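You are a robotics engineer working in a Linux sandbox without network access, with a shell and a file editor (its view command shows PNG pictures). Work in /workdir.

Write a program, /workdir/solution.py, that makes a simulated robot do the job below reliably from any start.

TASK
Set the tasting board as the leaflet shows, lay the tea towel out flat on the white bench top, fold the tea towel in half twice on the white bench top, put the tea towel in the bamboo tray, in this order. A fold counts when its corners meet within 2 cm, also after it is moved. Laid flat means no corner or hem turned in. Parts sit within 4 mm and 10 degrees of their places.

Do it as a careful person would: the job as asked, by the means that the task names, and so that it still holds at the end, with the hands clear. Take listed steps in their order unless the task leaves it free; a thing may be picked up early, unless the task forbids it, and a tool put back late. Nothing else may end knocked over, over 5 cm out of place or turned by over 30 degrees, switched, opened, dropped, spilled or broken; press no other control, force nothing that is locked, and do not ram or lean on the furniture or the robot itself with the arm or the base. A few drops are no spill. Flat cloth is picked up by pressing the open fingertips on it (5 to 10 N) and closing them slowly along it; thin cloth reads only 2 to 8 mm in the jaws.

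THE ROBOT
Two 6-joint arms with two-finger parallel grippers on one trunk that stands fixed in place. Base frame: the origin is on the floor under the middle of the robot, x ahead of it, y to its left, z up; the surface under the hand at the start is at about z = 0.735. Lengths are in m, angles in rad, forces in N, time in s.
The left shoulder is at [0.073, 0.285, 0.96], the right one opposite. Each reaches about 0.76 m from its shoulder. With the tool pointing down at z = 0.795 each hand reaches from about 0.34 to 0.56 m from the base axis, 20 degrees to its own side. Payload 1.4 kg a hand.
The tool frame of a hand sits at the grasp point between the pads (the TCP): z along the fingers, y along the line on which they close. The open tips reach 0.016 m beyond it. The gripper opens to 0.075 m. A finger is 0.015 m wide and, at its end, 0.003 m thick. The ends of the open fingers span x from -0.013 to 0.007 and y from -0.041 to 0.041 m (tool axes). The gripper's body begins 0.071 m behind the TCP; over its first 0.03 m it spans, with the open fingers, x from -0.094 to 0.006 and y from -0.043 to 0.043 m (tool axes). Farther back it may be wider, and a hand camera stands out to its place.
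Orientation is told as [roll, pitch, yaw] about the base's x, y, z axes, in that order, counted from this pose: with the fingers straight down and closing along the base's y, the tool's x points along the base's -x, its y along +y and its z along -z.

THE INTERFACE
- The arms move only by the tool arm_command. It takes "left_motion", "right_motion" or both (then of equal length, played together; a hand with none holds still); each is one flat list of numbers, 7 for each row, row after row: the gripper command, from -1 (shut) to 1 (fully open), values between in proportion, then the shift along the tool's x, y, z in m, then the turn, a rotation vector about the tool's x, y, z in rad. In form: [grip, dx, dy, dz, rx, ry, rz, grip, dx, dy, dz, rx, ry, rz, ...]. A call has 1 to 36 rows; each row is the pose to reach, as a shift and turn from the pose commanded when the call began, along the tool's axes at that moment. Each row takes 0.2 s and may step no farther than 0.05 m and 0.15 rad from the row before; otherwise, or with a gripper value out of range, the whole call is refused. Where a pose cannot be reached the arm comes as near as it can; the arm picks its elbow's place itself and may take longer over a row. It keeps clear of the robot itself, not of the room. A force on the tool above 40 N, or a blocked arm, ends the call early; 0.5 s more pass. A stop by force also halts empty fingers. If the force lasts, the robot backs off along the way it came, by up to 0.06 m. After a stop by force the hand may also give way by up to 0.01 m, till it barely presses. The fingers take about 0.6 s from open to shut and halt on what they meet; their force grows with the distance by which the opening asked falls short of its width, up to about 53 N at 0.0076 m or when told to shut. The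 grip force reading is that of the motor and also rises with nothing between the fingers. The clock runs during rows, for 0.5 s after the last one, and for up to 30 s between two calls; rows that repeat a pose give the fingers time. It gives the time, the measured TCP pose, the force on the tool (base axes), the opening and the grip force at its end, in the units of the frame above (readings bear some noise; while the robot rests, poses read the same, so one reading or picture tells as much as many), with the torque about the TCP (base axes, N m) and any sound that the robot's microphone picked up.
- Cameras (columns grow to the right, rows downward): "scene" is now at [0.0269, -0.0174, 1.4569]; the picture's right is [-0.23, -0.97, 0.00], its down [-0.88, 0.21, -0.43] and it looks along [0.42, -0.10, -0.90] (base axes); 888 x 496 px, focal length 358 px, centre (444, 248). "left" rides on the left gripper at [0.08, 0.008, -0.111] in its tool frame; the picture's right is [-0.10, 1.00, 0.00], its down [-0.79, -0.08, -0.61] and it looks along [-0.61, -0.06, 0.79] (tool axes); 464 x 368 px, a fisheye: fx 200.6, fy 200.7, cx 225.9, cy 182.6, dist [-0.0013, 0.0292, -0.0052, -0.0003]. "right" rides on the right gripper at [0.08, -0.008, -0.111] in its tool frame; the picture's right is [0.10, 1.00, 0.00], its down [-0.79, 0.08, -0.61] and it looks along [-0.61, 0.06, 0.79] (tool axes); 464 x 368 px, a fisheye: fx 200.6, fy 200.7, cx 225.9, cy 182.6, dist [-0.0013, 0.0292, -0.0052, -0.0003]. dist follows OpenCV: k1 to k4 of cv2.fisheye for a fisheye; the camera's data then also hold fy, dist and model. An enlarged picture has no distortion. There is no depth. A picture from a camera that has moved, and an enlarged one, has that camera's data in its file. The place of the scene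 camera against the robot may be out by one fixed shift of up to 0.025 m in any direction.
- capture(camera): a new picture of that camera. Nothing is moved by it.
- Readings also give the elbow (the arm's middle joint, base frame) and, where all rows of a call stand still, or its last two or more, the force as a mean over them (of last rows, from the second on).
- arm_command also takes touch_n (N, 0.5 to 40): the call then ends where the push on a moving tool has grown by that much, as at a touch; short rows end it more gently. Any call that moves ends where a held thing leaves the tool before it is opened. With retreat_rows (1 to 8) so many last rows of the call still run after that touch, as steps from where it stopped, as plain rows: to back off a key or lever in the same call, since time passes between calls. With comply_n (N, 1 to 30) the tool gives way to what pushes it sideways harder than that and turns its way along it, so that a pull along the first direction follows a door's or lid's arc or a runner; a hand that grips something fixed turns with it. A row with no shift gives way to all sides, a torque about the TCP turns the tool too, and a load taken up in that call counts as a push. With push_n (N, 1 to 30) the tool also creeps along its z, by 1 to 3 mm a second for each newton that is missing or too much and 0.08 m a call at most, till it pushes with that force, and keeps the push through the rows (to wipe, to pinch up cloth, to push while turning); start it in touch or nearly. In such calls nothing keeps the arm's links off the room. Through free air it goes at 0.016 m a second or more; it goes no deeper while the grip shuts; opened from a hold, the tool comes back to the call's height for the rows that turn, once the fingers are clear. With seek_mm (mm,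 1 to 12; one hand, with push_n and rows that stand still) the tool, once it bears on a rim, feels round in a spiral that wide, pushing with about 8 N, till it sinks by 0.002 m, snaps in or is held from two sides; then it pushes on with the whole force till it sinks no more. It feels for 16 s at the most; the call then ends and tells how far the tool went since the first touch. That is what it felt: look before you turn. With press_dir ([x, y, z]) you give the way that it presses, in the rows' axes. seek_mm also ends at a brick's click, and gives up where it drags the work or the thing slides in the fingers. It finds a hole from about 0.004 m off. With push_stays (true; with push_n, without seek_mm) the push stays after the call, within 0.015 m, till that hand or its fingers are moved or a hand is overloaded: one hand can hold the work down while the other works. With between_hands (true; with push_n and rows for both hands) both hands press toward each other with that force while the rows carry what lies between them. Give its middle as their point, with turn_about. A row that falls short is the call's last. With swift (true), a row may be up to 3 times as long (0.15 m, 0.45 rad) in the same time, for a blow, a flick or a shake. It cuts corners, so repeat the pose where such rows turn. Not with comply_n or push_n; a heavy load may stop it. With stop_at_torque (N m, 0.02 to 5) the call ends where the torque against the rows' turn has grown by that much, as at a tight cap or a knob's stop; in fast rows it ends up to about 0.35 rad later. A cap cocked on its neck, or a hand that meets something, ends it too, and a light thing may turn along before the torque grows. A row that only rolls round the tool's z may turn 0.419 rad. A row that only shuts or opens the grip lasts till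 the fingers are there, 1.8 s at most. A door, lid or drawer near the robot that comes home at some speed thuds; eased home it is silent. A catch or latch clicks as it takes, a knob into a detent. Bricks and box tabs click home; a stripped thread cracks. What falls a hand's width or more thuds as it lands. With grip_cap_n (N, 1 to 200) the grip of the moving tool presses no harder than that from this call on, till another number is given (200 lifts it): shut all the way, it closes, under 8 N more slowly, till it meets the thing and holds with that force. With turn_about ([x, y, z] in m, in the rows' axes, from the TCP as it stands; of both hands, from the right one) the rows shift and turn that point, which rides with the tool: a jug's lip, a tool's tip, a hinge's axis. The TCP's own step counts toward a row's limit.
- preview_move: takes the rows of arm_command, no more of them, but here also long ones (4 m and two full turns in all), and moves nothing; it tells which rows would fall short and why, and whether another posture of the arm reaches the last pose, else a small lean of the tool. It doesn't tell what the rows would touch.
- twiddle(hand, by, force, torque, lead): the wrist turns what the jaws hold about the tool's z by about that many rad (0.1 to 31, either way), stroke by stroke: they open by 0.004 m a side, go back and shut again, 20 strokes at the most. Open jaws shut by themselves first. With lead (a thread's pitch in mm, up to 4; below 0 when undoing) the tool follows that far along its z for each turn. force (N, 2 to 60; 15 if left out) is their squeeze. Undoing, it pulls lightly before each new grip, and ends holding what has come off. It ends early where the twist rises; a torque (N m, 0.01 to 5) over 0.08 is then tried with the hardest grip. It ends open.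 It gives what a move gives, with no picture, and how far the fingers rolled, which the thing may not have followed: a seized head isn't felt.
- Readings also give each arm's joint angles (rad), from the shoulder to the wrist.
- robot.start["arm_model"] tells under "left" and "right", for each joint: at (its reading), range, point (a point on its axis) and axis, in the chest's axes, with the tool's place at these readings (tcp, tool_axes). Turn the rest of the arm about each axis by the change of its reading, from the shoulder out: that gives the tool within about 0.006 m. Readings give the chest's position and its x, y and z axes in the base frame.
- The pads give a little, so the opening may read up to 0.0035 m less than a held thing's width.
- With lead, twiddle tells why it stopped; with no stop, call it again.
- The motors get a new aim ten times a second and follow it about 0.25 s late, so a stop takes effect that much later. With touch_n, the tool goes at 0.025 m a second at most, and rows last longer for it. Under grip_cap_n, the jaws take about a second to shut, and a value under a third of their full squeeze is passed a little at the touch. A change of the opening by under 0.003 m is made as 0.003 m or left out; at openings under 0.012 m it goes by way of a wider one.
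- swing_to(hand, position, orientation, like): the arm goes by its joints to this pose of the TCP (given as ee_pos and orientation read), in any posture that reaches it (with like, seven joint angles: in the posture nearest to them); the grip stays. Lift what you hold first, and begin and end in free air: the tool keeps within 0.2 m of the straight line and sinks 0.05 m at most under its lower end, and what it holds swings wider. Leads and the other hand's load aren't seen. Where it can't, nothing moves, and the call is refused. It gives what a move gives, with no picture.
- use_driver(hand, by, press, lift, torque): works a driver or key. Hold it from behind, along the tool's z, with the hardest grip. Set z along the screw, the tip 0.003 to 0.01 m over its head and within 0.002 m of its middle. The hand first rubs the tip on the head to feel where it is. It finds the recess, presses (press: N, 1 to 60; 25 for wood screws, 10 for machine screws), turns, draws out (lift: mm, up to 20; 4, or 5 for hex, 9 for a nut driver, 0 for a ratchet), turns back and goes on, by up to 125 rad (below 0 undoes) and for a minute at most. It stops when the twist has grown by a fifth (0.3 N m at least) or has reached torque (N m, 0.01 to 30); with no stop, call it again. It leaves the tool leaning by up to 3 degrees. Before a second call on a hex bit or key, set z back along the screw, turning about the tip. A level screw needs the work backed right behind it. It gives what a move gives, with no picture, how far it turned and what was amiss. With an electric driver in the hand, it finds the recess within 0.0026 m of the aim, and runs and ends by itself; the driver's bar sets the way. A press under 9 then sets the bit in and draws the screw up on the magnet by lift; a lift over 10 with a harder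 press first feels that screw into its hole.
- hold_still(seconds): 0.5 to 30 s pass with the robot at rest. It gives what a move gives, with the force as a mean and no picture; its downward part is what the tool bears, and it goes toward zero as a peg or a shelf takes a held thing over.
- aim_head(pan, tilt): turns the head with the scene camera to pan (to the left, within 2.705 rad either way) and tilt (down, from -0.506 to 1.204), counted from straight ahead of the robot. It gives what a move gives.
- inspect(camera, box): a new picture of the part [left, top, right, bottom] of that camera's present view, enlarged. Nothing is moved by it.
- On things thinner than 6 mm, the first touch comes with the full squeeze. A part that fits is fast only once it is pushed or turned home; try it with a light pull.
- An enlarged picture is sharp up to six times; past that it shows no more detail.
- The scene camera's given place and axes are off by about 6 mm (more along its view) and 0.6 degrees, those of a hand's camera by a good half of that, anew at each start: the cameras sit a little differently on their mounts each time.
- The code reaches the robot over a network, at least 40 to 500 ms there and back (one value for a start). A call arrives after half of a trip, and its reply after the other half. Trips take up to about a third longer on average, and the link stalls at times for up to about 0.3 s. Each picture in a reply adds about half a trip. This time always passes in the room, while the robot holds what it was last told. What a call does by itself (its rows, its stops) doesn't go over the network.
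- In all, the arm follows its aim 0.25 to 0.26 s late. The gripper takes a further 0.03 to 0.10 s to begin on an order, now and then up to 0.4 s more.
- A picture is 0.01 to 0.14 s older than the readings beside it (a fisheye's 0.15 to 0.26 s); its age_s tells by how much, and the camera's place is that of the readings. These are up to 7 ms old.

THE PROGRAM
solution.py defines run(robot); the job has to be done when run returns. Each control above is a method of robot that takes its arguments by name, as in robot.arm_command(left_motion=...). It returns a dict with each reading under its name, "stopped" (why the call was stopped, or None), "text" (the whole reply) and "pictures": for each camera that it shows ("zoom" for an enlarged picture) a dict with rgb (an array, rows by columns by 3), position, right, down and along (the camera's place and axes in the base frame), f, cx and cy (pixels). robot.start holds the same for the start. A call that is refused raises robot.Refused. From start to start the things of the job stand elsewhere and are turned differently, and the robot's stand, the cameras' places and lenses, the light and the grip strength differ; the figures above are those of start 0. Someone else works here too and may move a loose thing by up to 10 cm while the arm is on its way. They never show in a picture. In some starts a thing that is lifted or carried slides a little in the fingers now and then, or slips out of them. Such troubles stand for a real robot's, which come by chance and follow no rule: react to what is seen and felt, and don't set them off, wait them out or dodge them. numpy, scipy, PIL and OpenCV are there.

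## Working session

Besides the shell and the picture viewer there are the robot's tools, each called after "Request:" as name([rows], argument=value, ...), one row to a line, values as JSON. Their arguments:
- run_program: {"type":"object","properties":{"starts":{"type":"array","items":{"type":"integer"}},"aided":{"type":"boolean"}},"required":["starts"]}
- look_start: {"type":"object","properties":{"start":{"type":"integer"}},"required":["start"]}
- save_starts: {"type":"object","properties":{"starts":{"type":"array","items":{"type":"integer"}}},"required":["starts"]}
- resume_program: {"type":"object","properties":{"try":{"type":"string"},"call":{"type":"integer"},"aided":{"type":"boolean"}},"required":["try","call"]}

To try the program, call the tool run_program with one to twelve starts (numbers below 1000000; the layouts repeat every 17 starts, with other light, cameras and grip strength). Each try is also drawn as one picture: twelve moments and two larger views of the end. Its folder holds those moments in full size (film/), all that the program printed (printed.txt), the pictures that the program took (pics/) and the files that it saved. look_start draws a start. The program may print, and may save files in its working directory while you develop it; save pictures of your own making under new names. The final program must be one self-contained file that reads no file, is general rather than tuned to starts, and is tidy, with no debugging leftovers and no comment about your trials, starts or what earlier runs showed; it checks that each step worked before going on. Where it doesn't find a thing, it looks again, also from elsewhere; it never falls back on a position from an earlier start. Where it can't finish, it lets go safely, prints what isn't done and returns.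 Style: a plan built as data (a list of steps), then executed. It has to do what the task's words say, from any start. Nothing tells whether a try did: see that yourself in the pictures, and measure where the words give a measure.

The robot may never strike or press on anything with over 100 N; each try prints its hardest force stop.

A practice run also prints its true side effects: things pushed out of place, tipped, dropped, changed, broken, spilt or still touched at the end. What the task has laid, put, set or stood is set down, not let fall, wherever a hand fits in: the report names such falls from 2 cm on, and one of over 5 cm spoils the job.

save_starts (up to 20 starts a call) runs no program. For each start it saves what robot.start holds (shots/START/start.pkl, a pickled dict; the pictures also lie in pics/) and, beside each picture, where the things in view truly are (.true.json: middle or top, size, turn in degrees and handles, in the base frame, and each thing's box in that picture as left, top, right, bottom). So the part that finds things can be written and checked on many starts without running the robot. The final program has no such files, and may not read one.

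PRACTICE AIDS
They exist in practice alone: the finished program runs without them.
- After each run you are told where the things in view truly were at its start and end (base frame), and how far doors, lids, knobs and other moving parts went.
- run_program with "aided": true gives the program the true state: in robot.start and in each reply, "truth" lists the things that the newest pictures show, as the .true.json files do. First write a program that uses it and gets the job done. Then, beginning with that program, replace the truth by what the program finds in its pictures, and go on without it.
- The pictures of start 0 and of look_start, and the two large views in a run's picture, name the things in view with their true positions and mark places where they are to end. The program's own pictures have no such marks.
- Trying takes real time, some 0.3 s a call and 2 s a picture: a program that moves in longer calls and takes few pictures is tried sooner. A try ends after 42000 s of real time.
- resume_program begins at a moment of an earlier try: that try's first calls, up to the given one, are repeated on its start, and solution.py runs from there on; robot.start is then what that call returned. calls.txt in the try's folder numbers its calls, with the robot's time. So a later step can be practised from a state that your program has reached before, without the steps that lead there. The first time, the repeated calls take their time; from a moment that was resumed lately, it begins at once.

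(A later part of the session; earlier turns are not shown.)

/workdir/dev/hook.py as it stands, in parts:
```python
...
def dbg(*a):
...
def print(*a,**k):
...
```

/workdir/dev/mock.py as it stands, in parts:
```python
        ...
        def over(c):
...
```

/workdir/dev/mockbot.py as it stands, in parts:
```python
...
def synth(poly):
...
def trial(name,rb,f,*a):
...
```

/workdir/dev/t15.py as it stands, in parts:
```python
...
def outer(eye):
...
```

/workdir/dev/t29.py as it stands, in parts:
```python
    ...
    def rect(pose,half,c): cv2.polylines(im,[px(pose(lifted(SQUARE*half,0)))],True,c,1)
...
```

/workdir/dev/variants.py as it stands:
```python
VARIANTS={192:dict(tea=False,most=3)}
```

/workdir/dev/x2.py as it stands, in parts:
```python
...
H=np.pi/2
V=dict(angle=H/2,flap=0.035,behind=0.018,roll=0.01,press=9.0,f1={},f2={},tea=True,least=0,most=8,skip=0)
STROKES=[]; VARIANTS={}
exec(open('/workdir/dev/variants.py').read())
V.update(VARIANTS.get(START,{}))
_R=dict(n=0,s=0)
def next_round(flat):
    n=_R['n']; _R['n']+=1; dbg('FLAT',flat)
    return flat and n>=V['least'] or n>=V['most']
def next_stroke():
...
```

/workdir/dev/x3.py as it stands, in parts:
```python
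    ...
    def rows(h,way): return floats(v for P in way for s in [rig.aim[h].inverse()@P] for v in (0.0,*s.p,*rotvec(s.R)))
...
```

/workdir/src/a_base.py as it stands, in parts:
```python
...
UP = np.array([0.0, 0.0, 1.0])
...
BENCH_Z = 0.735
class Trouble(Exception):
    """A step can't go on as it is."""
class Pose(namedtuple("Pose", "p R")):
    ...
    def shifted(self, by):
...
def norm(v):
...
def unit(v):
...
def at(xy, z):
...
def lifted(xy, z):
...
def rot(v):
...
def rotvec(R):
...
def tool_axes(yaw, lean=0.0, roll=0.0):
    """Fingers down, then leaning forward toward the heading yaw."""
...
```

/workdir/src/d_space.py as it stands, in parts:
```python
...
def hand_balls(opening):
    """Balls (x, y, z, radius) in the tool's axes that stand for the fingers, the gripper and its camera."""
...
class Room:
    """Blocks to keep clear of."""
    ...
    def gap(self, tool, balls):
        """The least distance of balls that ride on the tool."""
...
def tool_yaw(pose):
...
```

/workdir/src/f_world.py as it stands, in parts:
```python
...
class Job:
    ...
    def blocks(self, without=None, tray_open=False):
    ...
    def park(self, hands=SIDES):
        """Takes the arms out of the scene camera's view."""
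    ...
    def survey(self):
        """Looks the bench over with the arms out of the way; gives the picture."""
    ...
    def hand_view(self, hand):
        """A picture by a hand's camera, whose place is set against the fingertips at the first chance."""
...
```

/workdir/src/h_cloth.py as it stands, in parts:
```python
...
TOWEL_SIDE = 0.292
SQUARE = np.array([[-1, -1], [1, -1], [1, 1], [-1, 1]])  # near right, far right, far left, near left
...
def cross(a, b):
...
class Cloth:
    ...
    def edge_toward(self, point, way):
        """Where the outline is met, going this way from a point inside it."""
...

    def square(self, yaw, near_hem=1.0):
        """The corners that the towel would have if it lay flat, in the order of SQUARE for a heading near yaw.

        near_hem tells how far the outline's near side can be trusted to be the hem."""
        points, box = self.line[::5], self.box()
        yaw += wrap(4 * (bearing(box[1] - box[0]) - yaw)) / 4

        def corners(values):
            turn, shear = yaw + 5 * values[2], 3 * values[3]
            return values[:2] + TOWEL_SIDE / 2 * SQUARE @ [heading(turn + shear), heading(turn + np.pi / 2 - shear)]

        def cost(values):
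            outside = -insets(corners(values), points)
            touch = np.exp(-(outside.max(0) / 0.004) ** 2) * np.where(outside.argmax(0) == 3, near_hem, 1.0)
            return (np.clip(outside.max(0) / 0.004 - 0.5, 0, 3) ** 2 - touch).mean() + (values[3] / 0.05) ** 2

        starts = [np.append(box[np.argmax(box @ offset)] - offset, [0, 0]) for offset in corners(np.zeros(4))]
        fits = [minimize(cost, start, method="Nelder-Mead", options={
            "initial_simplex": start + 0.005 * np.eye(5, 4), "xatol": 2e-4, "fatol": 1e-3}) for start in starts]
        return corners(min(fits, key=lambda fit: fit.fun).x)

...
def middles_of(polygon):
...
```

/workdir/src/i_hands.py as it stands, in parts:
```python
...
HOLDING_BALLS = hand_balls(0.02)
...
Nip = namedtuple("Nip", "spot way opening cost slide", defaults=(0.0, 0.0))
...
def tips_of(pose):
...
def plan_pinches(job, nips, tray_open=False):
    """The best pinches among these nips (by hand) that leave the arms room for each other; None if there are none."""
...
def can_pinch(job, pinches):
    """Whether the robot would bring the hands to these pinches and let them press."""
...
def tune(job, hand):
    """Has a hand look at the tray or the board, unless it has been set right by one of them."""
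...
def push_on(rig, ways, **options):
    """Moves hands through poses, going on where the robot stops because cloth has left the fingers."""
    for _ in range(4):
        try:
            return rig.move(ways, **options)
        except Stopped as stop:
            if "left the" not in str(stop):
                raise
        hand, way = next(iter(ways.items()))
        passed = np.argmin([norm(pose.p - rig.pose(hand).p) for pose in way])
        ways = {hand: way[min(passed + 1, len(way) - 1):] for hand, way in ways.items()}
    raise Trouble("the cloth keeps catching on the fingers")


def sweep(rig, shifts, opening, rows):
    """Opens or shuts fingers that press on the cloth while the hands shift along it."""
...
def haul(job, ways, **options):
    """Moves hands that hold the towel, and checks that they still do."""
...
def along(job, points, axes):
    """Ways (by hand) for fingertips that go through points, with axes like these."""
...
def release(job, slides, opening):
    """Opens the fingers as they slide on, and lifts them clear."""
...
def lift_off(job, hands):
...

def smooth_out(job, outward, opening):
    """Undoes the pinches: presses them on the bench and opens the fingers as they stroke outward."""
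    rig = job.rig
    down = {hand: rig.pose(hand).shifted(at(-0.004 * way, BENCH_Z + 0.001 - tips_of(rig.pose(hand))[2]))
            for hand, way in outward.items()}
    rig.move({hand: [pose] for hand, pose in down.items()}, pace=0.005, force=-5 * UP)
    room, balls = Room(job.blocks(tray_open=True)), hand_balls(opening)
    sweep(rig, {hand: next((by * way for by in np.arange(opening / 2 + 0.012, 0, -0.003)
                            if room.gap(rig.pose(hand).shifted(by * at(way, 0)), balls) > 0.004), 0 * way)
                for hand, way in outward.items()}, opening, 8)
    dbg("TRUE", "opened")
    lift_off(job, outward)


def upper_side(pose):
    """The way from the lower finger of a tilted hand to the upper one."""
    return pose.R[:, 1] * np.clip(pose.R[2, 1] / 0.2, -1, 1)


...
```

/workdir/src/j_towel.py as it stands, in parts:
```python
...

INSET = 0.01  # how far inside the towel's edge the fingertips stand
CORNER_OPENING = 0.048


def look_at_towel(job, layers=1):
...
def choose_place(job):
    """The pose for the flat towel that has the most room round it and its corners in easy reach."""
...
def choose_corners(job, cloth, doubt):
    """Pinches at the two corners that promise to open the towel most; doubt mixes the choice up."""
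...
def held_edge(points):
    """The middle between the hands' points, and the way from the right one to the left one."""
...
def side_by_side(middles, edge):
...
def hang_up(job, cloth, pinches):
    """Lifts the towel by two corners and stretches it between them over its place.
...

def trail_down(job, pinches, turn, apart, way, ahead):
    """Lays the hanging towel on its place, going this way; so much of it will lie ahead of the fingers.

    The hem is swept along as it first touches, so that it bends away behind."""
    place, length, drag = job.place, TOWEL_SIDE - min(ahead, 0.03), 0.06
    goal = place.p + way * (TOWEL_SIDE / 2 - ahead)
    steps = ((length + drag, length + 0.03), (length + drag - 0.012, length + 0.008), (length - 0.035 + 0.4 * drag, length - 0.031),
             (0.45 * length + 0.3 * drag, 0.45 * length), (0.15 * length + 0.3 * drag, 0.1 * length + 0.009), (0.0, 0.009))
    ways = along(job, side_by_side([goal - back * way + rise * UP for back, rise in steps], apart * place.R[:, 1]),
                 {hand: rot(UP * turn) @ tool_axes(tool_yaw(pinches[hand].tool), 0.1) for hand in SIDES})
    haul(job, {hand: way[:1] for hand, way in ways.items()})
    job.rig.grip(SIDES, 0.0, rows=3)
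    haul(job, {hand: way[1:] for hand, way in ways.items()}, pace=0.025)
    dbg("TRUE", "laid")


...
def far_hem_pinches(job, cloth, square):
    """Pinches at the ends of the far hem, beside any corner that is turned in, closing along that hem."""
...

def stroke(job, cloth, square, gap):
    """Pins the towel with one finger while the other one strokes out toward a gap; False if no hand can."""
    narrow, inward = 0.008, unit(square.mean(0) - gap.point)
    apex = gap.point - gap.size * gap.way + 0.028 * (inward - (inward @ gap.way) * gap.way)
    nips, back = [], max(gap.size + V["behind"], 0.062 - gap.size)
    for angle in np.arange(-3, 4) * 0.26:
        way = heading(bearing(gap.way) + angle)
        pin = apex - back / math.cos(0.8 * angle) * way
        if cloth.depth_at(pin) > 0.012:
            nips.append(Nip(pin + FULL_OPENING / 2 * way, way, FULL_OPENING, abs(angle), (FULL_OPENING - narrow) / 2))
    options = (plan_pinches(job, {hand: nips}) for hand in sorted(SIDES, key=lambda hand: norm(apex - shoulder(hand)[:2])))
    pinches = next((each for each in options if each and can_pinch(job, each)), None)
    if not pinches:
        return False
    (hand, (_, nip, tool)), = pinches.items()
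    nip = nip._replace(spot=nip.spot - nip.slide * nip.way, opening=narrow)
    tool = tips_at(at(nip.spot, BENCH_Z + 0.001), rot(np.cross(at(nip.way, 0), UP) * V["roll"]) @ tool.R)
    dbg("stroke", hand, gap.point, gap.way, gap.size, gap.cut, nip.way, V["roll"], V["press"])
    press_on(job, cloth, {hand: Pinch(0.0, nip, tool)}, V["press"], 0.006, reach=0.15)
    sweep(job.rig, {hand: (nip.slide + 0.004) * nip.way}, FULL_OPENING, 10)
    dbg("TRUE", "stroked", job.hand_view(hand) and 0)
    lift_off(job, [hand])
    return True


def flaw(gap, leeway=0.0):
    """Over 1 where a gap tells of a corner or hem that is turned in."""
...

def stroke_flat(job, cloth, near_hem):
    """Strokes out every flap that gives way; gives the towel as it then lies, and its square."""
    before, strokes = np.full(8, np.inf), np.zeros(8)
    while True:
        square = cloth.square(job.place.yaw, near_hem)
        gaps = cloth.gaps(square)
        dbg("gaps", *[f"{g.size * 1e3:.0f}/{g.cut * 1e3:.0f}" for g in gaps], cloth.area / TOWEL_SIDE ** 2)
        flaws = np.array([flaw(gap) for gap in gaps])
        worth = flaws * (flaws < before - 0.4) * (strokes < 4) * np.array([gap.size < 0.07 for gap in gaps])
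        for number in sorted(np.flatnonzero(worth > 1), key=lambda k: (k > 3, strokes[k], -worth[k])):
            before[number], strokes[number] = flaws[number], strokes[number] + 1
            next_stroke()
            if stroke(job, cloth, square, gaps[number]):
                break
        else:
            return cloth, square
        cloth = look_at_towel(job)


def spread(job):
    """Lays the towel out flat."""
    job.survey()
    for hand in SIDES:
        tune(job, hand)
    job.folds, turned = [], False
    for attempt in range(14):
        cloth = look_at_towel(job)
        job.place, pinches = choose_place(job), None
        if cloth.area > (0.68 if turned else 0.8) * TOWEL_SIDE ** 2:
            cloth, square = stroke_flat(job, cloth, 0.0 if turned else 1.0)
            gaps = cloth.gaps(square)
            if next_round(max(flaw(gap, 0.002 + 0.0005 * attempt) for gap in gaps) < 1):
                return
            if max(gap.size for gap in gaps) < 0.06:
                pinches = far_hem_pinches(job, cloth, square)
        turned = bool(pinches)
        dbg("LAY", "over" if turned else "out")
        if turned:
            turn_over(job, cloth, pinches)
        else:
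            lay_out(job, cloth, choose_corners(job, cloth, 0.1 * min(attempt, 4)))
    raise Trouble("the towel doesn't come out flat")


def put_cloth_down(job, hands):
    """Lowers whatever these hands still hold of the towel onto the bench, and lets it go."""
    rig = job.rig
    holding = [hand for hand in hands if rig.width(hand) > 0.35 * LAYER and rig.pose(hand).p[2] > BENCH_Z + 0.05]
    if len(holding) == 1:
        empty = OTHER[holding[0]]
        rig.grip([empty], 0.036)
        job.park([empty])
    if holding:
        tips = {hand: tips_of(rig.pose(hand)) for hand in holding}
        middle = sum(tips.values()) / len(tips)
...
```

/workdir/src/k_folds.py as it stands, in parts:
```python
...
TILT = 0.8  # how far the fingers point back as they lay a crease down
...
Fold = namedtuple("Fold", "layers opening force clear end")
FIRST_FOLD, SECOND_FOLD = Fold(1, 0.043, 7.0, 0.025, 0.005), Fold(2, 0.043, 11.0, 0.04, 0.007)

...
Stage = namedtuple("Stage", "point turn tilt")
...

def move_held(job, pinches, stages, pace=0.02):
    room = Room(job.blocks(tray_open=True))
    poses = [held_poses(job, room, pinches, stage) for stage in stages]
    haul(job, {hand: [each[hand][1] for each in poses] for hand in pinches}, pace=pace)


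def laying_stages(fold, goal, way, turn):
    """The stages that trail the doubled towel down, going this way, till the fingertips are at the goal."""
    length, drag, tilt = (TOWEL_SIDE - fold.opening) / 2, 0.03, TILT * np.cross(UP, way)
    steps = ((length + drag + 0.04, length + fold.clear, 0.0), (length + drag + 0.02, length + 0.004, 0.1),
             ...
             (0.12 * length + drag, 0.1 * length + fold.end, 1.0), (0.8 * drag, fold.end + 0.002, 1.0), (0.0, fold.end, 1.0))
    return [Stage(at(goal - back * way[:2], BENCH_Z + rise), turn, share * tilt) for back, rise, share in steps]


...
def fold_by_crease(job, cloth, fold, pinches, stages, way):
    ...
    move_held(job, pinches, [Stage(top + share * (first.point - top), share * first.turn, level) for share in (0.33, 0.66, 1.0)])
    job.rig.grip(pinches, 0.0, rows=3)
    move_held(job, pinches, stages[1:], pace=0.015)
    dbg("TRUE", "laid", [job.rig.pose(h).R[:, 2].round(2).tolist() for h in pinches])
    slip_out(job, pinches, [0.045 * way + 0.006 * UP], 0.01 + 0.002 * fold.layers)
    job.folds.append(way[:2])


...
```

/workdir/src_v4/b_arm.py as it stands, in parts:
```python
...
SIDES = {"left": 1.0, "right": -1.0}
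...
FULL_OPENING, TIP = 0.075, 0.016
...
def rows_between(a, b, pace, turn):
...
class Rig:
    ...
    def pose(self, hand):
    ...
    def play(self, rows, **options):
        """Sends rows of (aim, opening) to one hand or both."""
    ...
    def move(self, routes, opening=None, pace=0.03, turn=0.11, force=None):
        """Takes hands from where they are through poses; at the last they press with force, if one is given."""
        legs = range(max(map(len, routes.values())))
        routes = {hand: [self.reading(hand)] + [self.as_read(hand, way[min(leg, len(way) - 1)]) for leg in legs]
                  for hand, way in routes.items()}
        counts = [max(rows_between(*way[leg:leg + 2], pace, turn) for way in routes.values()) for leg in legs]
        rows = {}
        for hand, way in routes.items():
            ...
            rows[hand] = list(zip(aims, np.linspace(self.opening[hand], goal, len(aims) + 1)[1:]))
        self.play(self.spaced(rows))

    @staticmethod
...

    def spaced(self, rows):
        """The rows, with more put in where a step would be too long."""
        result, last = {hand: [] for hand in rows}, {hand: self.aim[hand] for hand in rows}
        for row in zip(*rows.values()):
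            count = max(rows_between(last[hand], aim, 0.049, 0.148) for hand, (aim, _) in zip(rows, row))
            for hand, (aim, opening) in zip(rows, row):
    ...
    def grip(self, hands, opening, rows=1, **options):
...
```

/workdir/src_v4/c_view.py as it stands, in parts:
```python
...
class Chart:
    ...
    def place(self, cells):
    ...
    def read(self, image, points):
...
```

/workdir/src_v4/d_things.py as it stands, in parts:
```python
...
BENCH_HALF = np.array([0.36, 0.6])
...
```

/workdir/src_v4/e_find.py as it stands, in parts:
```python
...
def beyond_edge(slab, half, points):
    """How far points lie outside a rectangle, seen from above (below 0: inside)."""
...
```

```bash
cd /workdir; cp -r src src_v5
python3 - <<'EOF'
import re
def sub(path,a,b,n=1):
    s=open(path).read(); assert s.count(a)>=1,(path,a); open(path,'w').write(s.replace(a,b) if n==0 else s.replace(a,b,n))
p='src/b_arm.py'
sub(p,'''        """Takes hands from where they are through poses; at the last they press with force, if one is given."""
        legs = range(max(map(len, routes.values())))
''','''        """Takes hands from where they are through poses; at the last they press with force, if one is given.

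        The pace, in m a row, may be given for each leg."""
        legs = range(max(map(len, routes.values())))
        paces = np.broadcast_to(pace, len(legs))
''')
sub(p,"counts = [max(rows_between(*way[leg:leg + 2], pace, turn) for","counts = [max(rows_between(*way[leg:leg + 2], paces[leg], turn) for")
sub(p,"        self.play(self.spaced(rows))\n","""        swift = bool(paces.max() > 0.05)
        self.play(self.spaced(rows, swift), **({"swift": True} if swift else {}))
""")
sub(p,"def spaced(self, rows):","def spaced(self, rows, swift=False):")
sub(p,"""        result, last = {hand: [] for hand in rows}, {hand: self.aim[hand] for hand in rows}
""","""        result, last = {hand: [] for hand in rows}, {hand: self.aim[hand] for hand in rows}
        longest = np.array([0.049, 0.148]) * (3 if swift else 1)
""")
sub(p,"rows_between(last[hand], aim, 0.049, 0.148)","rows_between(last[hand], aim, *longest)")
p='src/i_hands.py'
sub(p,'''        ways = {hand: way[min(passed + 1, len(way) - 1):] for hand, way in ways.items()}
''','''        ways = {hand: way[min(passed + 1, len(way) - 1):] for hand, way in ways.items()}
        options["pace"] = np.min(options.get("pace", 0.03))
''')
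s=open(p).read()
a=s.index('def smooth_out('); b=s.index('def upper_side')
s=s[:a]+'''def smooth_out(job, outward, opening, onward):
    """Undoes the pinches: presses them on the bench and opens the fingers as they stroke outward and draw the towel on."""
    rig = job.rig
    down = {hand: rig.pose(hand).shifted(at(-V["back"] * way, BENCH_Z + 0.001 - tips_of(rig.pose(hand))[2]))
            for hand, way in outward.items()}
    rig.move({hand: [pose] for hand, pose in down.items()}, pace=0.007, force=-5 * UP)
    dbg("TRUE", "down", [job.hand_view(hand) and 0 for hand in outward])
    room, balls = Room(job.blocks(tray_open=True)), hand_balls(opening)
    shifts = {hand: np.linspace((opening / 2 + V["back"] + 0.004) * way + onward, 0, 12) for hand, way in outward.items()}
    sweep(rig, {hand: next((by for by in each if room.gap(rig.pose(hand).shifted(at(by, 0)), balls) > 0.004), each[-1])
                for hand, each in shifts.items()}, opening, 8)
    dbg("TRUE", "opened")
    lift_off(job, outward)


'''+s[b:]
open(p,'w').write(s)
p='src/h_cloth.py'
sub(p,"def square(self, yaw, near_hem=1.0):","def square(self, yaw, turned_in=None):")
sub(p,"near_hem tells how far the outline's near side can be trusted to be the hem.","turned_in is the number of a side whose hem is known to be turned in.")
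sub(p,"* np.where(outside.argmax(0) == 3, near_hem, 1.0)","* (outside.argmax(0) != turned_in)")
p='src/j_towel.py'
s=open(p).read()
s=s.replace('''INSET = 0.01  # how far inside the towel's edge the fingertips stand
CORNER_OPENING = 0.048
''','''INSET = 0.011  # how far inside the towel's edge the fingertips stand
CORNER_OPENING, HEM_OPENING = 0.048, 0.043
SWEEP = 0.07  # the pace at which a hanging hem meets the bench, so that it bends away behind even if it is curled
FAR_SIDE, NEAR_SIDE = 1, 3
''')
a=s.index('def trail_down('); b=s.index('def stroke(')
s=s[:a]+'''def trail_down(job, pinches, turn, apart, goal, way, length):
    """Lays the hanging towel down, going this way, till the fingertips are at a goal with so much of it behind them."""
    drag, end = 0.065, goal[2] - BENCH_Z
    steps = ((length + drag, length + 0.035), (length + drag - 0.1, length - 0.035), (0.45 * length + 0.01, 0.45 * length + 0.01),
             (0.04, end + 0.015), (0.0, end))
    ways = along(job, side_by_side([at(goal - back * way, BENCH_Z + rise) for back, rise in steps], apart * job.place.R[:, 1]),
                 {hand: rot(UP * turn) @ tool_axes(tool_yaw(pinches[hand].tool), 0.1) for hand in SIDES})
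    haul(job, {hand: way[:1] for hand, way in ways.items()}, pace=0.02)
    job.rig.grip(SIDES, 0.0, rows=5)
    dbg("TRUE", "ready", [job.rig.pose(h).R[:, 2].round(2).tolist() for h in SIDES])
    haul(job, {hand: way[1:] for hand, way in ways.items()}, pace=[V["sweep"], 0.045, 0.035, 0.02], turn=0.25 if V["sweep"] > 0.05 else 0.14)
    dbg("TRUE", "laid")


def lay_out(job, cloth, pinches, inset):
    """Lifts the towel by two corners, so far inside them, and lays it down again with the same face up."""
    middle, edge = held_edge({hand: each.nip.spot for hand, each in pinches.items()})
    way, opening = job.place.R[:, 0] * np.sign(cross(edge, cloth.middle - middle)), pinches["left"].nip.opening
    turn, apart = hang_up(job, cloth, pinches)
    outward = {hand: (rot(UP * turn) @ at(pinches[hand].nip.way, 0))[:2] for hand in SIDES}
    length = TOWEL_SIDE - inset - opening * np.clip(np.mean([out @ way[:2] for out in outward.values()]), 0, 1)
    goal = job.place.p + (length - TOWEL_SIDE / 2 - 0.015) * way + (inset + 0.01) * UP
    trail_down(job, pinches, turn, apart, goal, way, length)
    smooth_out(job, outward, opening, 0.015 * way[:2])


def hem_pinches(job, cloth, square, inset):
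    """Pinches at both ends of the near hem that close across it, with the outer fingers so far from it."""
    middles, hem = middles_of(square), unit(square[3] - square[0])
    out = unit(middles[NEAR_SIDE] - middles[FAR_SIDE])
    for more in (0.0, 0.014, 0.028):
        spot = middles[NEAR_SIDE] - (inset + more + HEM_OPENING / 2) * out
        reach = {hand: min(norm(cloth.edge_toward(finger, side * hem) - finger)
                           for finger in spot + np.outer([-0.5, 0.5], HEM_OPENING * out)) for hand, side in SIDES.items()}
        nips = {hand: [Nip(spot + (reach[hand] - by) * side * hem, out, HEM_OPENING, 15 * (by - INSET), HEM_OPENING / 2)
                       for by in (INSET, INSET + 0.015)] for hand, side in SIDES.items()}
        pinches = plan_pinches(job, nips) if min(reach.values()) > 0.115 else None
        if pinches and can_pinch(job, pinches):
            return pinches, inset + more
    return None


def turn_over(job, cloth, pinches, inset):
    """Lifts the towel by its near hem and lays it down the other way up, so that what was tucked under lies on top."""
    way, length = job.place.R[:, 0], TOWEL_SIDE - inset - HEM_OPENING
    near = job.place(lifted(SQUARE[[0, 3]] * TOWEL_SIDE / 2, 0.0))
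    closer = np.clip(min(-0.01 - beyond_edge(job.bench, BENCH_HALF, near).max(), near[:, 0].min() - 0.255), 0, 0.06)
    goal = job.place.p + (length - TOWEL_SIDE / 2 - closer) * way + 0.009 * UP
    trail_down(job, pinches, *hang_up(job, cloth, pinches), goal, way, length)
    release(job, {hand: 0.02 * way for hand in SIDES}, 0.02)


'''+s[b:]
s=s.replace("sweep(job.rig, {hand: (nip.slide + 0.004) * nip.way}, FULL_OPENING, 10)","sweep(job.rig, {hand: nip.slide * nip.way}, FULL_OPENING, 10)")
s=s.replace("def stroke_flat(job, cloth, near_hem):","def stroke_flat(job, cloth, turned_in):").replace("cloth.square(job.place.yaw, near_hem)","cloth.square(job.place.yaw, turned_in)")
a=s.index('def spread('); b=s.index('def put_cloth_down')
s=s[:a]+'''def spread(job):
    """Lays the towel out flat."""
    job.survey()
    for hand in SIDES:
        tune(job, hand)
    job.folds, last = [], "corners"
    for attempt in range(16):
        cloth = look_at_towel(job)
        job.place, hold = choose_place(job), None
        if cloth.area > (0.7 if last == "over" else 0.8) * TOWEL_SIDE ** 2:
            square = cloth.square(job.place.yaw)
            if last != "corners":
                cloth, square = stroke_flat(job, cloth, FAR_SIDE if last == "over" else None)
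            gaps = cloth.gaps(square)
            dbg("GAPS", last, *[f"{g.size * 1e3:.0f}/{g.cut * 1e3:.0f}" for g in gaps], cloth.area / TOWEL_SIDE ** 2)
            if next_round(max(flaw(gap, 0.0005 * attempt) for gap in gaps) < 1, last):
                return
            if max(gap.size for gap in gaps) < 0.06:
                last = "over" if last == "hem" else "hem"
                hold = hem_pinches(job, cloth, square, INSET if last == "over" else V["strip"])
        if hold is None:
            last, hold = "corners", (choose_corners(job, cloth, 0.1 * min(attempt, 4)), INSET)
        dbg("LAY", last, hold[1])
        (turn_over if last == "over" else lay_out)(job, cloth, *hold)
    raise Trouble("the towel doesn't come out flat")


'''+s[b:]
open(p,'w').write(s)
p='src/k_folds.py'
sub(p,"Fold(1, 0.043, 7.0, 0.025, 0.005), Fold(2, 0.043, 11.0, 0.04, 0.007)","Fold(1, 0.043, 7.0, 0.035, 0.005), Fold(2, 0.071, 11.0, 0.06, 0.007)")
sub(p,"def move_held(job, pinches, stages, pace=0.02):","def move_held(job, pinches, stages, pace=0.02, turn=0.11):")
sub(p,"for hand in pinches}, pace=pace)","for hand in pinches}, pace=pace, turn=turn)")
s=open(p).read()
a=s.index("    length, drag, tilt = (TOWEL_SIDE - fold.opening)"); b=s.index("    return [Stage(at(goal - back")
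s=s[:a]+'''    length, tilt = (TOWEL_SIDE - fold.opening) / 2, TILT * np.cross(UP, way)
    steps = ((0.2, length + fold.clear, 0.0), (0.1, length + fold.clear - 0.07, 0.3), (0.062, 0.05, 0.75),
             (0.03, fold.end + 0.012, 1.0), (0.015, fold.end + 0.002, 1.0), (0.0, fold.end, 1.0))
'''+s[b:]
s=s.replace('''    job.rig.grip(pinches, 0.0, rows=3)
    move_held(job, pinches, stages[1:], pace=0.015)
''','''    job.rig.grip(pinches, 0.0, rows=5)
    dbg("TRUE", "ready")
    move_held(job, pinches, stages[1:], [V["fsweep"], 0.035, 0.02, 0.012, 0.012], 0.25 if V["fsweep"] > 0.05 else 0.14)
''')
open(p,'w').write(s)
p='dev/x2.py'
sub(p,"V=dict(angle=H/2,flap=0.035,behind=0.018,roll=0.01,press=9.0,","V=dict(angle=H/2,strip=0.024,back=0.006,sweep=0.07,fsweep=0.07,behind=0.018,roll=0.05,press=4.0,")
sub(p,'''def next_round(flat):
    n=_R['n']; _R['n']+=1; dbg('FLAT',flat)
''','''def next_round(flat,last):
    n=_R['n']; _R['n']+=last!='corners'; dbg('FLAT',flat)
    if last=='corners': return False
''')
EOF
cat dev/mock.py | head -60; sed -n 1,200p dev/mockbot.py | head -120
```

```text
"""kinematic dry run of the towel steps on synthetic towels"""
import lib
from t16 import *
import json,time
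exec(open('x2.py').read().split('def main')[0]); lib.V=V; lib.next_stroke=next_stroke; V0=dict(V)
exec(open('mockbot.py').read())
if __name__=='__main__':
    lib.dbg=lambda *a:None
    W=views('010_start2'); heap=cloth_of(view_of(W[292]))
    for s in [int(a) for a in sys.argv[1:]]:
        rb,job=setup(s%17)
        if s%17==14: job.leaflet=None
        job.park(); job.place=P=choose_place(job); print(s,P.p[:2].round(2),end=' ')
        h=TOWEL_SIDE/2; rect=lambda x0,x1,y0,y1:P(lifted([[x0,y0],[x1,y0],[x1,y1],[x0,y1]],0))[:,:2]
        def lay(c): job.park(); lay_out(job,c,choose_corners(job,c,0))
        def over(c):
            job.park(); p=far_hem_pinches(job,c,c.square(P.yaw))
            if not p: raise Trouble('no far hem')
            turn_over(job,c,p)
        def strokes(c,near):
            sq=c.square(P.yaw,near); out=''
            for g in c.gaps(sq):
                if flaw(g)>1: job.park(); out+='y' if stroke(job,c,sq,g) else 'N'
            if 'N' in out: raise Trouble(out)
        if s%17!=8: trial('heap',rb,lay,heap)
        trial('over',rb,over,synth(rect(-h,h,-h,h)))
        e=0.03; trial('ears',rb,strokes,synth(P(lifted([[-h,-h+e],[-h+e,-h],[h-e,-h],[h,-h+e],[h,h-e],[h-e,h],[-h+e,h],[-h,h-e]],0))[:,:2]),1)
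        trial('hem',rb,strokes,synth(rect(-h+.035,h,-h,h)),0)
        L={}; pl=choose_lay
        def spy(job,fold,p,w,way,turn,goals): L['p']=pl(job,fold,p,w,way,turn,goals); L['way']=way; L['pin']=p; return L['p']
        lib.choose_lay=spy
        def laid(w): way=L['way']; g=L['p'][-1].point+way*0.02; u=across(way[:2]); return synth(np.array([g[:2]-b*way[:2]+e*w*u for b,e in ((0,-1),(0,1),(h,1),(h,-1))]))
        def seq(*cs):
            it=iter(cs); lib.look_at_towel=lambda job,l=1:(job.park(),next(it)())[1]
        def show(): print(L['p'][-1].point[:2].round(2),*['%.2f'%x for x,_ in held_poses(job,rb.room,L['pin'],L['p'][-1]).values()],end=' ')
        seq(lambda:synth(rect(-h,h,-h,h)),lambda:laid(h)); trial('f1',rb,fold_once,job)
        if job.folds: show(); c=laid(h); seq(lambda:c,lambda:laid(h/2)); trial('f2',rb,fold_again,job)
        if len(job.folds)==2: show(); c=laid(h/2); seq(lambda:c,lambda:c); trial('tray',rb,put_in_tray,job)
        lib.choose_lay=pl; print()
class Robot:
    class Refused(Exception): pass
    def __init__(s,st):
        s.start={k:v for k,v in st.items() if k!='pictures'}; s.st=dict(s.start); s.worst=9; s.rows=0; s.gap=1; s.room=None; s.clear=1
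        s.P={h:Rig(s).reading(h) for h in SIDES}
    def preview_move(s,**k): return dict(text='')
    def arm_command(s,**k):
        rows={}; where=[f.name for f in __import__('traceback').extract_stack() if f.name not in('move','play','call','_c','arm_command','trial','<module>','push_on','haul')][-2:]
        for h in SIDES:
            if h+'_motion' not in k: continue
            R=np.reshape(k[h+'_motion'],(-1,7)); assert len(R)<=36; P0=s.P[h]; last=P0; rows[h]=[]
            for r in R:
                P=P0@Pose(r[1:4],rot(r[4:])); assert norm(P.p-last.p)<0.0501 and norm(rotvec(last.R.T@P.R))<0.1501; last=P; A=P; P=P.shifted(UP*max(BENCH_Z+0.001-tips_of(P)[2],0)); rows[h].append(P)
                w=min(slack(h,P),body_gap(h,A)/0.015)
                if w<s.worst: s.worst=w; s.swhere=(h[0],P.p.round(2).tolist(),*where)
                if s.room:
                    B=hand_balls(max((r[0]+1)/2*.075,0.002)); g=s.room.gap(P,B)
                    if g<s.clear: s.clear=g; s.where=(h[0],P.p.round(2).tolist(),int(np.argmin([Room([b]).gap(P,B) for b in s.room.blocks])),*where)
            s.P[h]=A; s.st[h+'_ee_pos']=P.p; s.st[h+'_orientation']=Rotation.from_matrix(P.R@TOOL_DOWN).as_euler('xyz'); s.st[h+'_gripper_width']=max((r[0]+1)/2*.075,0.006)
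            s.st[h+"_contact_force"]=[0,0,0]; s.st[h+'_joint angles']=np.insert(joints_for(h,P),2,0)
        s.rows+=len(R)
        for i in range(0,len(R),2):
            g=arms_gap({h:rows[h][i] if h in rows else s.P[h] for h in SIDES},hand_balls(0.02))
            if g<s.gap: s.gap=g; s.gwhere=where
        return dict(s.st,stopped=None,text='')
def synth(poly):
    mid=np.mean(poly,0); pic=dict(position=[*mid,1.5],right=[0,-1,0],down=[-1,0,0],along=[0,0,-1],f=900,cx=300,cy=300,rgb=np.full((600,600,3),200,np.uint8))
    v=View(pic,np.full(3,200.)); cv2.fillPoly(pic['rgb'],[np.round(v.project(lifted(poly,BENCH_Z))).astype(np.int32)],(70,140,138)); return Cloth(View(pic,np.full(3,200.)),lifted(poly,BENCH_Z))
def setup(s):
    st=pickle.load(open(f'/workdir/shots/{s}/start.pkl','rb')); rb=Robot(st); job=Job(rb)
    T={t['name']:t for t in json.load(open(glob.glob(f'/workdir/shots/{s}/pics/*scene*.true.json')[0]))['things']}
    b=T['white bench top']; job.bench=upright(b['top'],np.radians(b['yaw']+90)); b=T['tasting board']; job.board=upright(at(b['centre'],BOARD_Z),np.radians(b['yaw']))
    job.tray=upright(at(job.bench([-0.16,0.335,0]),BENCH_Z),job.bench.yaw); job.placed={x.name:x.place for x in SEATS}
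    job.leaflet=find_leaflet(View(st['pictures']['scene']),job.bench,job.board) if s!=14 else None; job.sighted=set(SIDES); job.survey=job.park; job.hand_view=lambda h:None
    rb.room=Room(job.blocks(tray_open=True)); return rb,job
lib.sight_cloth=lambda *a:None
def trial(name,rb,f,*a):
    rb.worst,rb.gap,rb.clear,rb.rows=9,1,1,0; t=time.time()
    try: f(*a); r=''
    except Trouble as x: r=str(x)
    bad=[f'slack {rb.worst:.2f} {rb.swhere}']*int(rb.worst<-0.1) if rb.worst<9 else []
    if rb.clear<0.002: bad.append(f'clear {rb.clear*1e3:.0f} {rb.where}')
    if rb.gap<0: bad.append(f'gap {rb.gap*1e3:.0f} {rb.gwhere}')
    print(name+('['+' '.join(bad+[r]).replace("'",'')+']' if bad or r else ''),end=' ')
_hang=lib.hang_up
def _h(job,c,p):
    t,a=_hang(job,c,p); return t,0.25
lib.hang_up=_h
```

```bash
cd /workdir; python3 - <<'EOF'
def sub(path,a,b):
    s=open(path).read(); assert s.count(a)>=1,(path,a); open(path,'w').write(s.replace(a,b))
p='src/j_towel.py'
sub(p,"spot = middles[NEAR_SIDE] - (inset","spot = cloth.edge_toward(square.mean(0), out) - (inset")
p='dev/mockbot.py'
sub(p,"assert norm(P.p-last.p)<0.0501 and norm(rotvec(last.R.T@P.R))<0.1501;","m=3 if k.get('swift') else 1; assert norm(P.p-last.p)<0.0501*m and norm(rotvec(last.R.T@P.R))<0.1501*m;")
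sub(p,"        s.rows+=len(R)\n","        s.rows+=len(R)\n        if k.get('swift') and getattr(s,'verbose',0): print('swift',[round(float(norm(b.p-a.p)),3) for a,b in zip(rows[h],rows[h][1:])],[round(float(P.R[2,2]),2) for P in rows[h]])\n")
p='dev/mock.py'
sub(p,"lay_out(job,c,choose_corners(job,c,0))","lay_out(job,c,choose_corners(job,c,0),INSET)")
sub(p,'''        def over(c):
            job.park(); p=far_hem_pinches(job,c,c.square(P.yaw))
            if not p: raise Trouble('no far hem')
            turn_over(job,c,p)
''','''        def over(c,f=turn_over,d=INSET):
            job.park(); p=hem_pinches(job,c,c.square(P.yaw),d)
            if not p: raise Trouble('no hem')
            f(job,c,*p)
''')
sub(p,"        trial('over',rb,over,synth(rect(-h,h,-h,h)))\n","        rb.verbose=len(sys.argv)==2; trial('over',rb,over,synth(rect(-h,h,-h,h))); trial('hemlay',rb,over,synth(rect(-h,h,-h,h)),lay_out,0.024); cl=P.p[0]-0.26-h\n")
sub(p,"[-h,h-e]],0))[:,:2]),1)","[-h,h-e]],0))[:,:2]),None)")
sub(p,"synth(rect(-h+.035,h,-h,h)),0)","synth(rect(-h-min(cl,.05),h-.032-min(cl,.05),-h,h)),1)")
EOF
cd dev; python3 build.py x2.py; timeout 500 python3 mock.py 2; (timeout 500 python3 mock.py 0 1 3 4 5 6 7 > /tmp/m1.txt &); timeout 500 python3 mock.py 8 9 10 11 12 13 14 15 16; cat /tmp/m1.txt
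```

```text
2571 lines
2 [ 0.45 -0.  ] heap swift [0.064, 0.041, 0.041, 0.041, 0.03, 0.03, 0.03, 0.03, 0.011, 0.014, 0.014] [-1.0, -0.99, -0.99, -0.99, -0.99, -0.99, -0.99, -0.99, -0.99, -0.99, -0.99, -0.99]
over swift [0.064, 0.044, 0.035, 0.035, 0.02, 0.031, 0.032, 0.014, 0.014, 0.014] [-0.8, -0.92, -0.97, -0.99, -1.0, -0.99, -1.0, -1.0, -1.0, -1.0, -0.99]
hemlay ears hem swift [0.061, 0.03, 0.03, 0.027, 0.016, 0.016, 0.009, 0.009, 0.01, 0.008] [-0.93, -0.97, -0.91, -0.82, -0.79, -0.75, -0.7, -0.7, -0.7, -0.69, -0.69]
f1 [0.42 0.03] 0.00 0.00 8 [0.45 0.19] over[clear 2 (l, [0.58, 0.28, 0.76], 4, turn_over, release) ] hemlay[clear -8 (l, [0.7, 0.25, 1.0], 4, lay_out, trail_down) ] ears[yyNy] hem[yyN] f1 [0.42 0.19] 0.00 0.00 f2 [0.33 0.37] 0.24 tray[slack -0.67 (l, [0.15, 0.43, 0.8], put_in_tray, move_held) clear -12 (l, [0.15, 0.43, 0.8], 0, put_in_tray, move_held) ] 
9 [ 0.42 -0.05] heap over hemlay[clear -5 (r, [0.64, -0.17, 1.01], 4, lay_out, trail_down) ] ears hem f1 [ 0.4  -0.04] 0.00 0.00 f2 [0.41 0.04] 0.00 tray 
10 [0.41 0.07] heap[clear -17 (r, [0.58, -0.07, 0.79], 4, press_on, settle) ] over hemlay ears hem f1[gap -1 [slip_out, lift_off] ] [0.38 0.08] 0.00 0.00 f2 [0.36 0.14] 0.00 tray 
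11 [0.45 0.03] heap over hemlay ears hem f1 [0.42 0.02] 0.00 0.00 f2 [0.46 0.09] 0.00 tray 
12 [ 0.41 -0.05] heap over hemlay ears hem f1 [ 0.4  -0.02] 0.00 0.00 f2 [0.36 0.04] 0.00 tray 
13 [ 0.46 -0.06] heap over hemlay ears hem f1 [ 0.43 -0.04] 0.00 0.00 f2 [0.46 0.04] 0.00 tray 
14 [ 0.43 -0.  ] heap over hemlay ears hem f1 [0.42 0.03] 0.00 0.00 f2 [0.41 0.09] 0.00 tray 
15 [0.42 0.01] heap over hemlay ears hem f1 [0.4  0.02] 0.00 0.00 f2 [0.41 0.09] 0.00 tray 
16 [ 0.43 -0.  ] heap over hemlay ears hem f1 [0.42 0.03] 0.00 0.00 f2 [0.41 0.09] 0.00 tray 
0 [ 0.41 -0.09] heap[no two corners of the towel are in reach] over hemlay ears hem f1 [ 0.41 -0.06] 0.00 0.00 f2[slack -0.13 (l, [0.48, -0.08, 0.78], press_on, settle) ] [ 0.36 -0.01] 0.00 tray 
1 [ 0.41 -0.06] heap[no two corners of the towel are in reach] over hemlay[clear -1 (r, [0.63, -0.19, 1.01], 4, lay_out, trail_down) ] ears hem f1 [ 0.4  -0.07] 0.00 0.00 f2[slack -0.13 (l, [0.44, -0.07, 0.76], fold_by_crease, pinch) ] [ 0.36 -0.01] 0.00 tray 
3 [0.44 0.06] heap over hemlay ears hem f1 [0.43 0.09] 0.00 0.00 f2 [0.46 0.14] 0.00 tray 
4 [0.43 0.01] heap over hemlay ears hem f1 [0.42 0.02] 0.00 0.00 f2 [0.41 0.09] 0.00 tray 
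5 [0.4 0.1] heap[clear 1 (r, [0.48, -0.08, 0.75], 11, press_on, settle) gap -1 [pinch, grip] ] over hemlay ears hem f1 [0.4  0.13] 0.00 0.00 f2 [0.36 0.19] 0.00 tray 
6 [ 0.45 -0.02] heap over hemlay ears hem f1 [ 0.42 -0.03] 0.00 0.00 f2 [0.46 0.04] 0.00 tray 
7 [ 0.44 -0.06] heap over hemlay ears hem f1 [ 0.42 -0.06] 0.00 0.00 f2[slack -0.13 (l, [0.49, -0.07, 0.78], press_on, settle) ] [0.36 0.04] 0.00 tray Traceback (most recent call last):
  File "/workdir/dev/mock.py", line 37, in <module>
    if job.folds: show(); c=laid(h); seq(lambda:c,lambda:laid(h/2)); trial('f2',rb,fold_again,job)
                                                                     ~~~~~^^^^^^^^^^^^^^^^^^^^^^^^
  File "<string>", line 40, in trial
  File "/workdir/src/k_folds.py", line 120, in fold_again
    fold_by_crease(job, cloth, fold, pinches, choose_lay(job, fold, pinches, TOWEL_SIDE / 2, way, turn, goals), way)
    ~~~~~~~~~~~~~~^^^^^^^^^^^^^^^^^^^^^^^^^^^^^^^^^^^^^^^^^^^^^^^^^^^^^^^^^^^^^^^^^^^^^^^^^^^^^^^^^^^^^^^^^^^^^^^^^^
  File "/workdir/src/k_folds.py", line 70, in fold_by_crease
    move_held(job, pinches, stages[1:], [V["fsweep"], 0.035, 0.02, 0.012, 0.012], 0.25 if V["fsweep"] > 0.05 else 0.14)
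    ~~~~~~~~~^^^^^^^^^^^^^^^^^^^^^^^^^^^^^^^^^^^^^^^^^^^^^^^^^^^^^^^^^^^^^^^^^^^^^^^^^^^^^^^^^^^^^^^^^^^^^^^^^^^^^^^^^^
  File "/workdir/src/k_folds.py", line 28, in move_held
    haul(job, {hand: [each[hand][1] for each in poses] for hand in pinches}, pace=pace, turn=turn)
    ~~~~^^^^^^^^^^^^^^^^^^^^^^^^^^^^^^^^^^^^^^^^^^^^^^^^^^^^^^^^^^^^^^^^^^^^^^^^^^^^^^^^^^^^^^^^^^
  File "/workdir/src/i_hands.py", line 173, in haul
    push_on(job.rig, ways, **options)
    ~~~~~~~^^^^^^^^^^^^^^^^^^^^^^^^^^
  File "/workdir/src/i_hands.py", line 101, in push_on
    return rig.move(ways, **options)
           ~~~~~~~~^^^^^^^^^^^^^^^^^
  File "/workdir/src/b_arm.py", line 241, in move
    self.play(self.spaced(rows, swift), **({"swift": True} if swift else {}))
    ~~~~~~~~~^^^^^^^^^^^^^^^^^^^^^^^^^^^^^^^^^^^^^^^^^^^^^^^^^^^^^^^^^^^^^^^^
  File "/workdir/src/b_arm.py", line 209, in play
    reply = self.call("arm_command", **motions, **options)
  File "/workdir/src/b_arm.py", line 109, in call
    reply = getattr(self.robot, tool)(**arguments)
  File "<string>", line 22, in arm_command
KeyError: 'right'
```

```bash
cd /workdir; python3 - <<'EOF'
def sub(path,a,b):
    s=open(path).read(); assert s.count(a)>=1,(path,a); open(path,'w').write(s.replace(a,b))
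p='src/j_towel.py'
s=open(p).read()
a=s.index("    drag, end = 0.065, goal[2]"); b=s.index("    haul(job, {hand: way[:1] for hand")
s=s[:a]+'''    room, end = Room(job.blocks()), goal[2] - BENCH_Z
    axes = {hand: rot(UP * turn) @ tool_axes(tool_yaw(pinches[hand].tool), 0.1) for hand in SIDES}
    for run_up in length + np.arange(0.065, 0.01, -0.01):
        steps = ((run_up, length + 0.035), (run_up - 0.1, length - 0.035), (0.45 * length + 0.01, 0.45 * length + 0.01),
                 (0.04, end + 0.015), (0.0, end))
        ways = along(job, side_by_side([at(goal - back * way, BENCH_Z + rise) for back, rise in steps], apart * job.place.R[:, 1]), axes)
        if min(room.gap(way[0], HOLDING_BALLS) for way in ways.values()) > 0.012:
            break
'''+s[b:]
s=s.replace("        if min(room.gap(way[0], HOLDING_BALLS) for way in ways.values()) > 0.012:","        if min(room.gap(poses[0], HOLDING_BALLS) for poses in ways.values()) > 0.012:")
s=s.replace("{hand: way[:1] for hand, way in ways.items()}","{hand: poses[:1] for hand, poses in ways.items()}").replace("{hand: way[1:] for hand, way in ways.items()}","{hand: poses[1:] for hand, poses in ways.items()}")
open(p,'w').write(s)
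sub('dev/mockbot.py',"if k.get('swift') and getattr(s,'verbose',0): print(","if k.get('swift') and getattr(s,'verbose',0): h='left'; print(")
open('dev/variants.py','w').write("VARIANTS={192:dict(tea=False,least=2,most=3)}\n")
EOF
cd dev; python3 build.py x2.py; timeout 500 python3 mock.py 2;  timeout 500 python3 mock.py 1 9
```

```text
2574 lines
2 [ 0.45 -0.  ] heap swift [0.064, 0.041, 0.041, 0.041, 0.03, 0.03, 0.03, 0.03, 0.011, 0.014, 0.014] [-1.0, -0.99, -0.99, -0.99, -0.99, -0.99, -0.99, -0.99, -0.99, -0.99, -0.99, -0.99]
over swift [0.058, 0.044, 0.036, 0.035, 0.02, 0.031, 0.032, 0.014, 0.014, 0.014] [-0.81, -0.92, -0.97, -0.99, -1.0, -0.99, -1.0, -1.0, -1.0, -0.99, -0.99]
hemlay ears hem swift [0.061, 0.03, 0.03, 0.027, 0.016, 0.016, 0.009, 0.009, 0.008, 0.007] [-0.92, -0.96, -0.9, -0.81, -0.79, -0.75, -0.7, -0.7, -0.7, -0.69, -0.68]
f1 [0.42 0.03] 0.00 0.00 swift [0.055, 0.029, 0.034, 0.026, 0.016, 0.016, 0.009, 0.009, 0.008, 0.007] [-0.93, -0.97, -0.9, -0.81, -0.78, -0.74, -0.69, -0.69, -0.69, -0.7, -0.69]
f2 [0.46 0.09] 0.00 tray 
1 [ 0.41 -0.06] heap[no two corners of the towel are in reach] over hemlay ears hem f1 [ 0.4  -0.07] 0.00 0.00 f2[slack -0.13 (l, [0.44, -0.07, 0.76], fold_by_crease, pinch) ] [ 0.36 -0.01] 0.00 tray 
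9 [ 0.42 -0.05] heap over hemlay ears hem f1 [ 0.4  -0.04] 0.00 0.00 f2 [0.41 0.04] 0.00 tray 
```

Request:
resume_program(try="018_start192", call=643, aided=true)

```text
start 192: the program ran to its end; ended at 1755 s after 880 calls; force stops 0; side effects: none; picture: runs/034_start192/film.png
truly, at the start (base frame, m): tasting board middle [0.454, -0.219, 0.743], turned -92.0 degrees; clay teapot middle [0.318, -0.077, 0.759], turned 92.0 degrees; teapot lid middle [0.326, -0.301, 0.748], turned -109.0 degrees; tasting cup middle [0.21, -0.14, 0.752], turned -38.0 degrees; tasting cup middle [0.381, -0.417, 0.752], turned 83.0 degrees; tasting cup middle [0.228, -0.303, 0.752], turned -11.0 degrees; tea towel middle [0.467, 0.081, 0.751], its own corners [[0.465, 0.196, 0.736], [0.42, 0.104, 0.736], [0.512, -0.022, 0.736], [0.537, 0.136, 0.736]], 30% lying open; white bench top top [0.52, 0.09, 0.735], turned -90.0 degrees; bamboo tray top [0.36, 0.425, 0.739], turned -90.0 degrees; bamboo tray middle [0.36, 0.425, 0.746], turned -90.0 degrees; dosing cup middle [0.37, -0.75, 0.754], turned -90.0 degrees; dosing cup middle [0.44, -0.76, 0.754], turned -90.0 degrees; dosing cup middle [0.365, -0.82, 0.754], turned -90.0 degrees
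truly, at the end (base frame, m): tasting board middle [0.454, -0.219, 0.743], turned -92.0 degrees; clay teapot middle [0.489, -0.222, 0.769], turned -91.0 degrees; teapot lid middle [0.491, -0.22, 0.799], turned -101.0 degrees; tasting cup middle [0.21, -0.14, 0.752], turned -38.0 degrees; tasting cup middle [0.415, -0.217, 0.762], turned 102.0 degrees; tasting cup middle [0.228, -0.303, 0.752], turned -11.0 degrees; tea towel middle [0.373, 0.156, 0.741], its own corners [[0.442, 0.09, 0.736], [0.435, 0.094, 0.746], [0.409, 0.073, 0.741], [0.406, 0.071, 0.743]], 27% lying open; white bench top top [0.52, 0.09, 0.735], turned -90.0 degrees; bamboo tray top [0.36, 0.425, 0.739], turned -90.0 degrees; bamboo tray middle [0.36, 0.425, 0.746], turned -90.0 degrees; dosing cup middle [0.37, -0.75, 0.754], turned -90.0 degrees
spread True 0.95 [277 279 282 290 383 414]
fold_once True 0.49 [  9  32 278 286 292 300]
fold_again True 0.28 [ 4 14 33 36 38 42]
put the towel in the tray: the fingers didn't get round the folded towel
put the towel in the tray: the fingers didn't get round the folded towel
put_in_tray False 0.27 [ 4 13 34 37 37 41]
real 2118 clock 1755.0 calls 848
```

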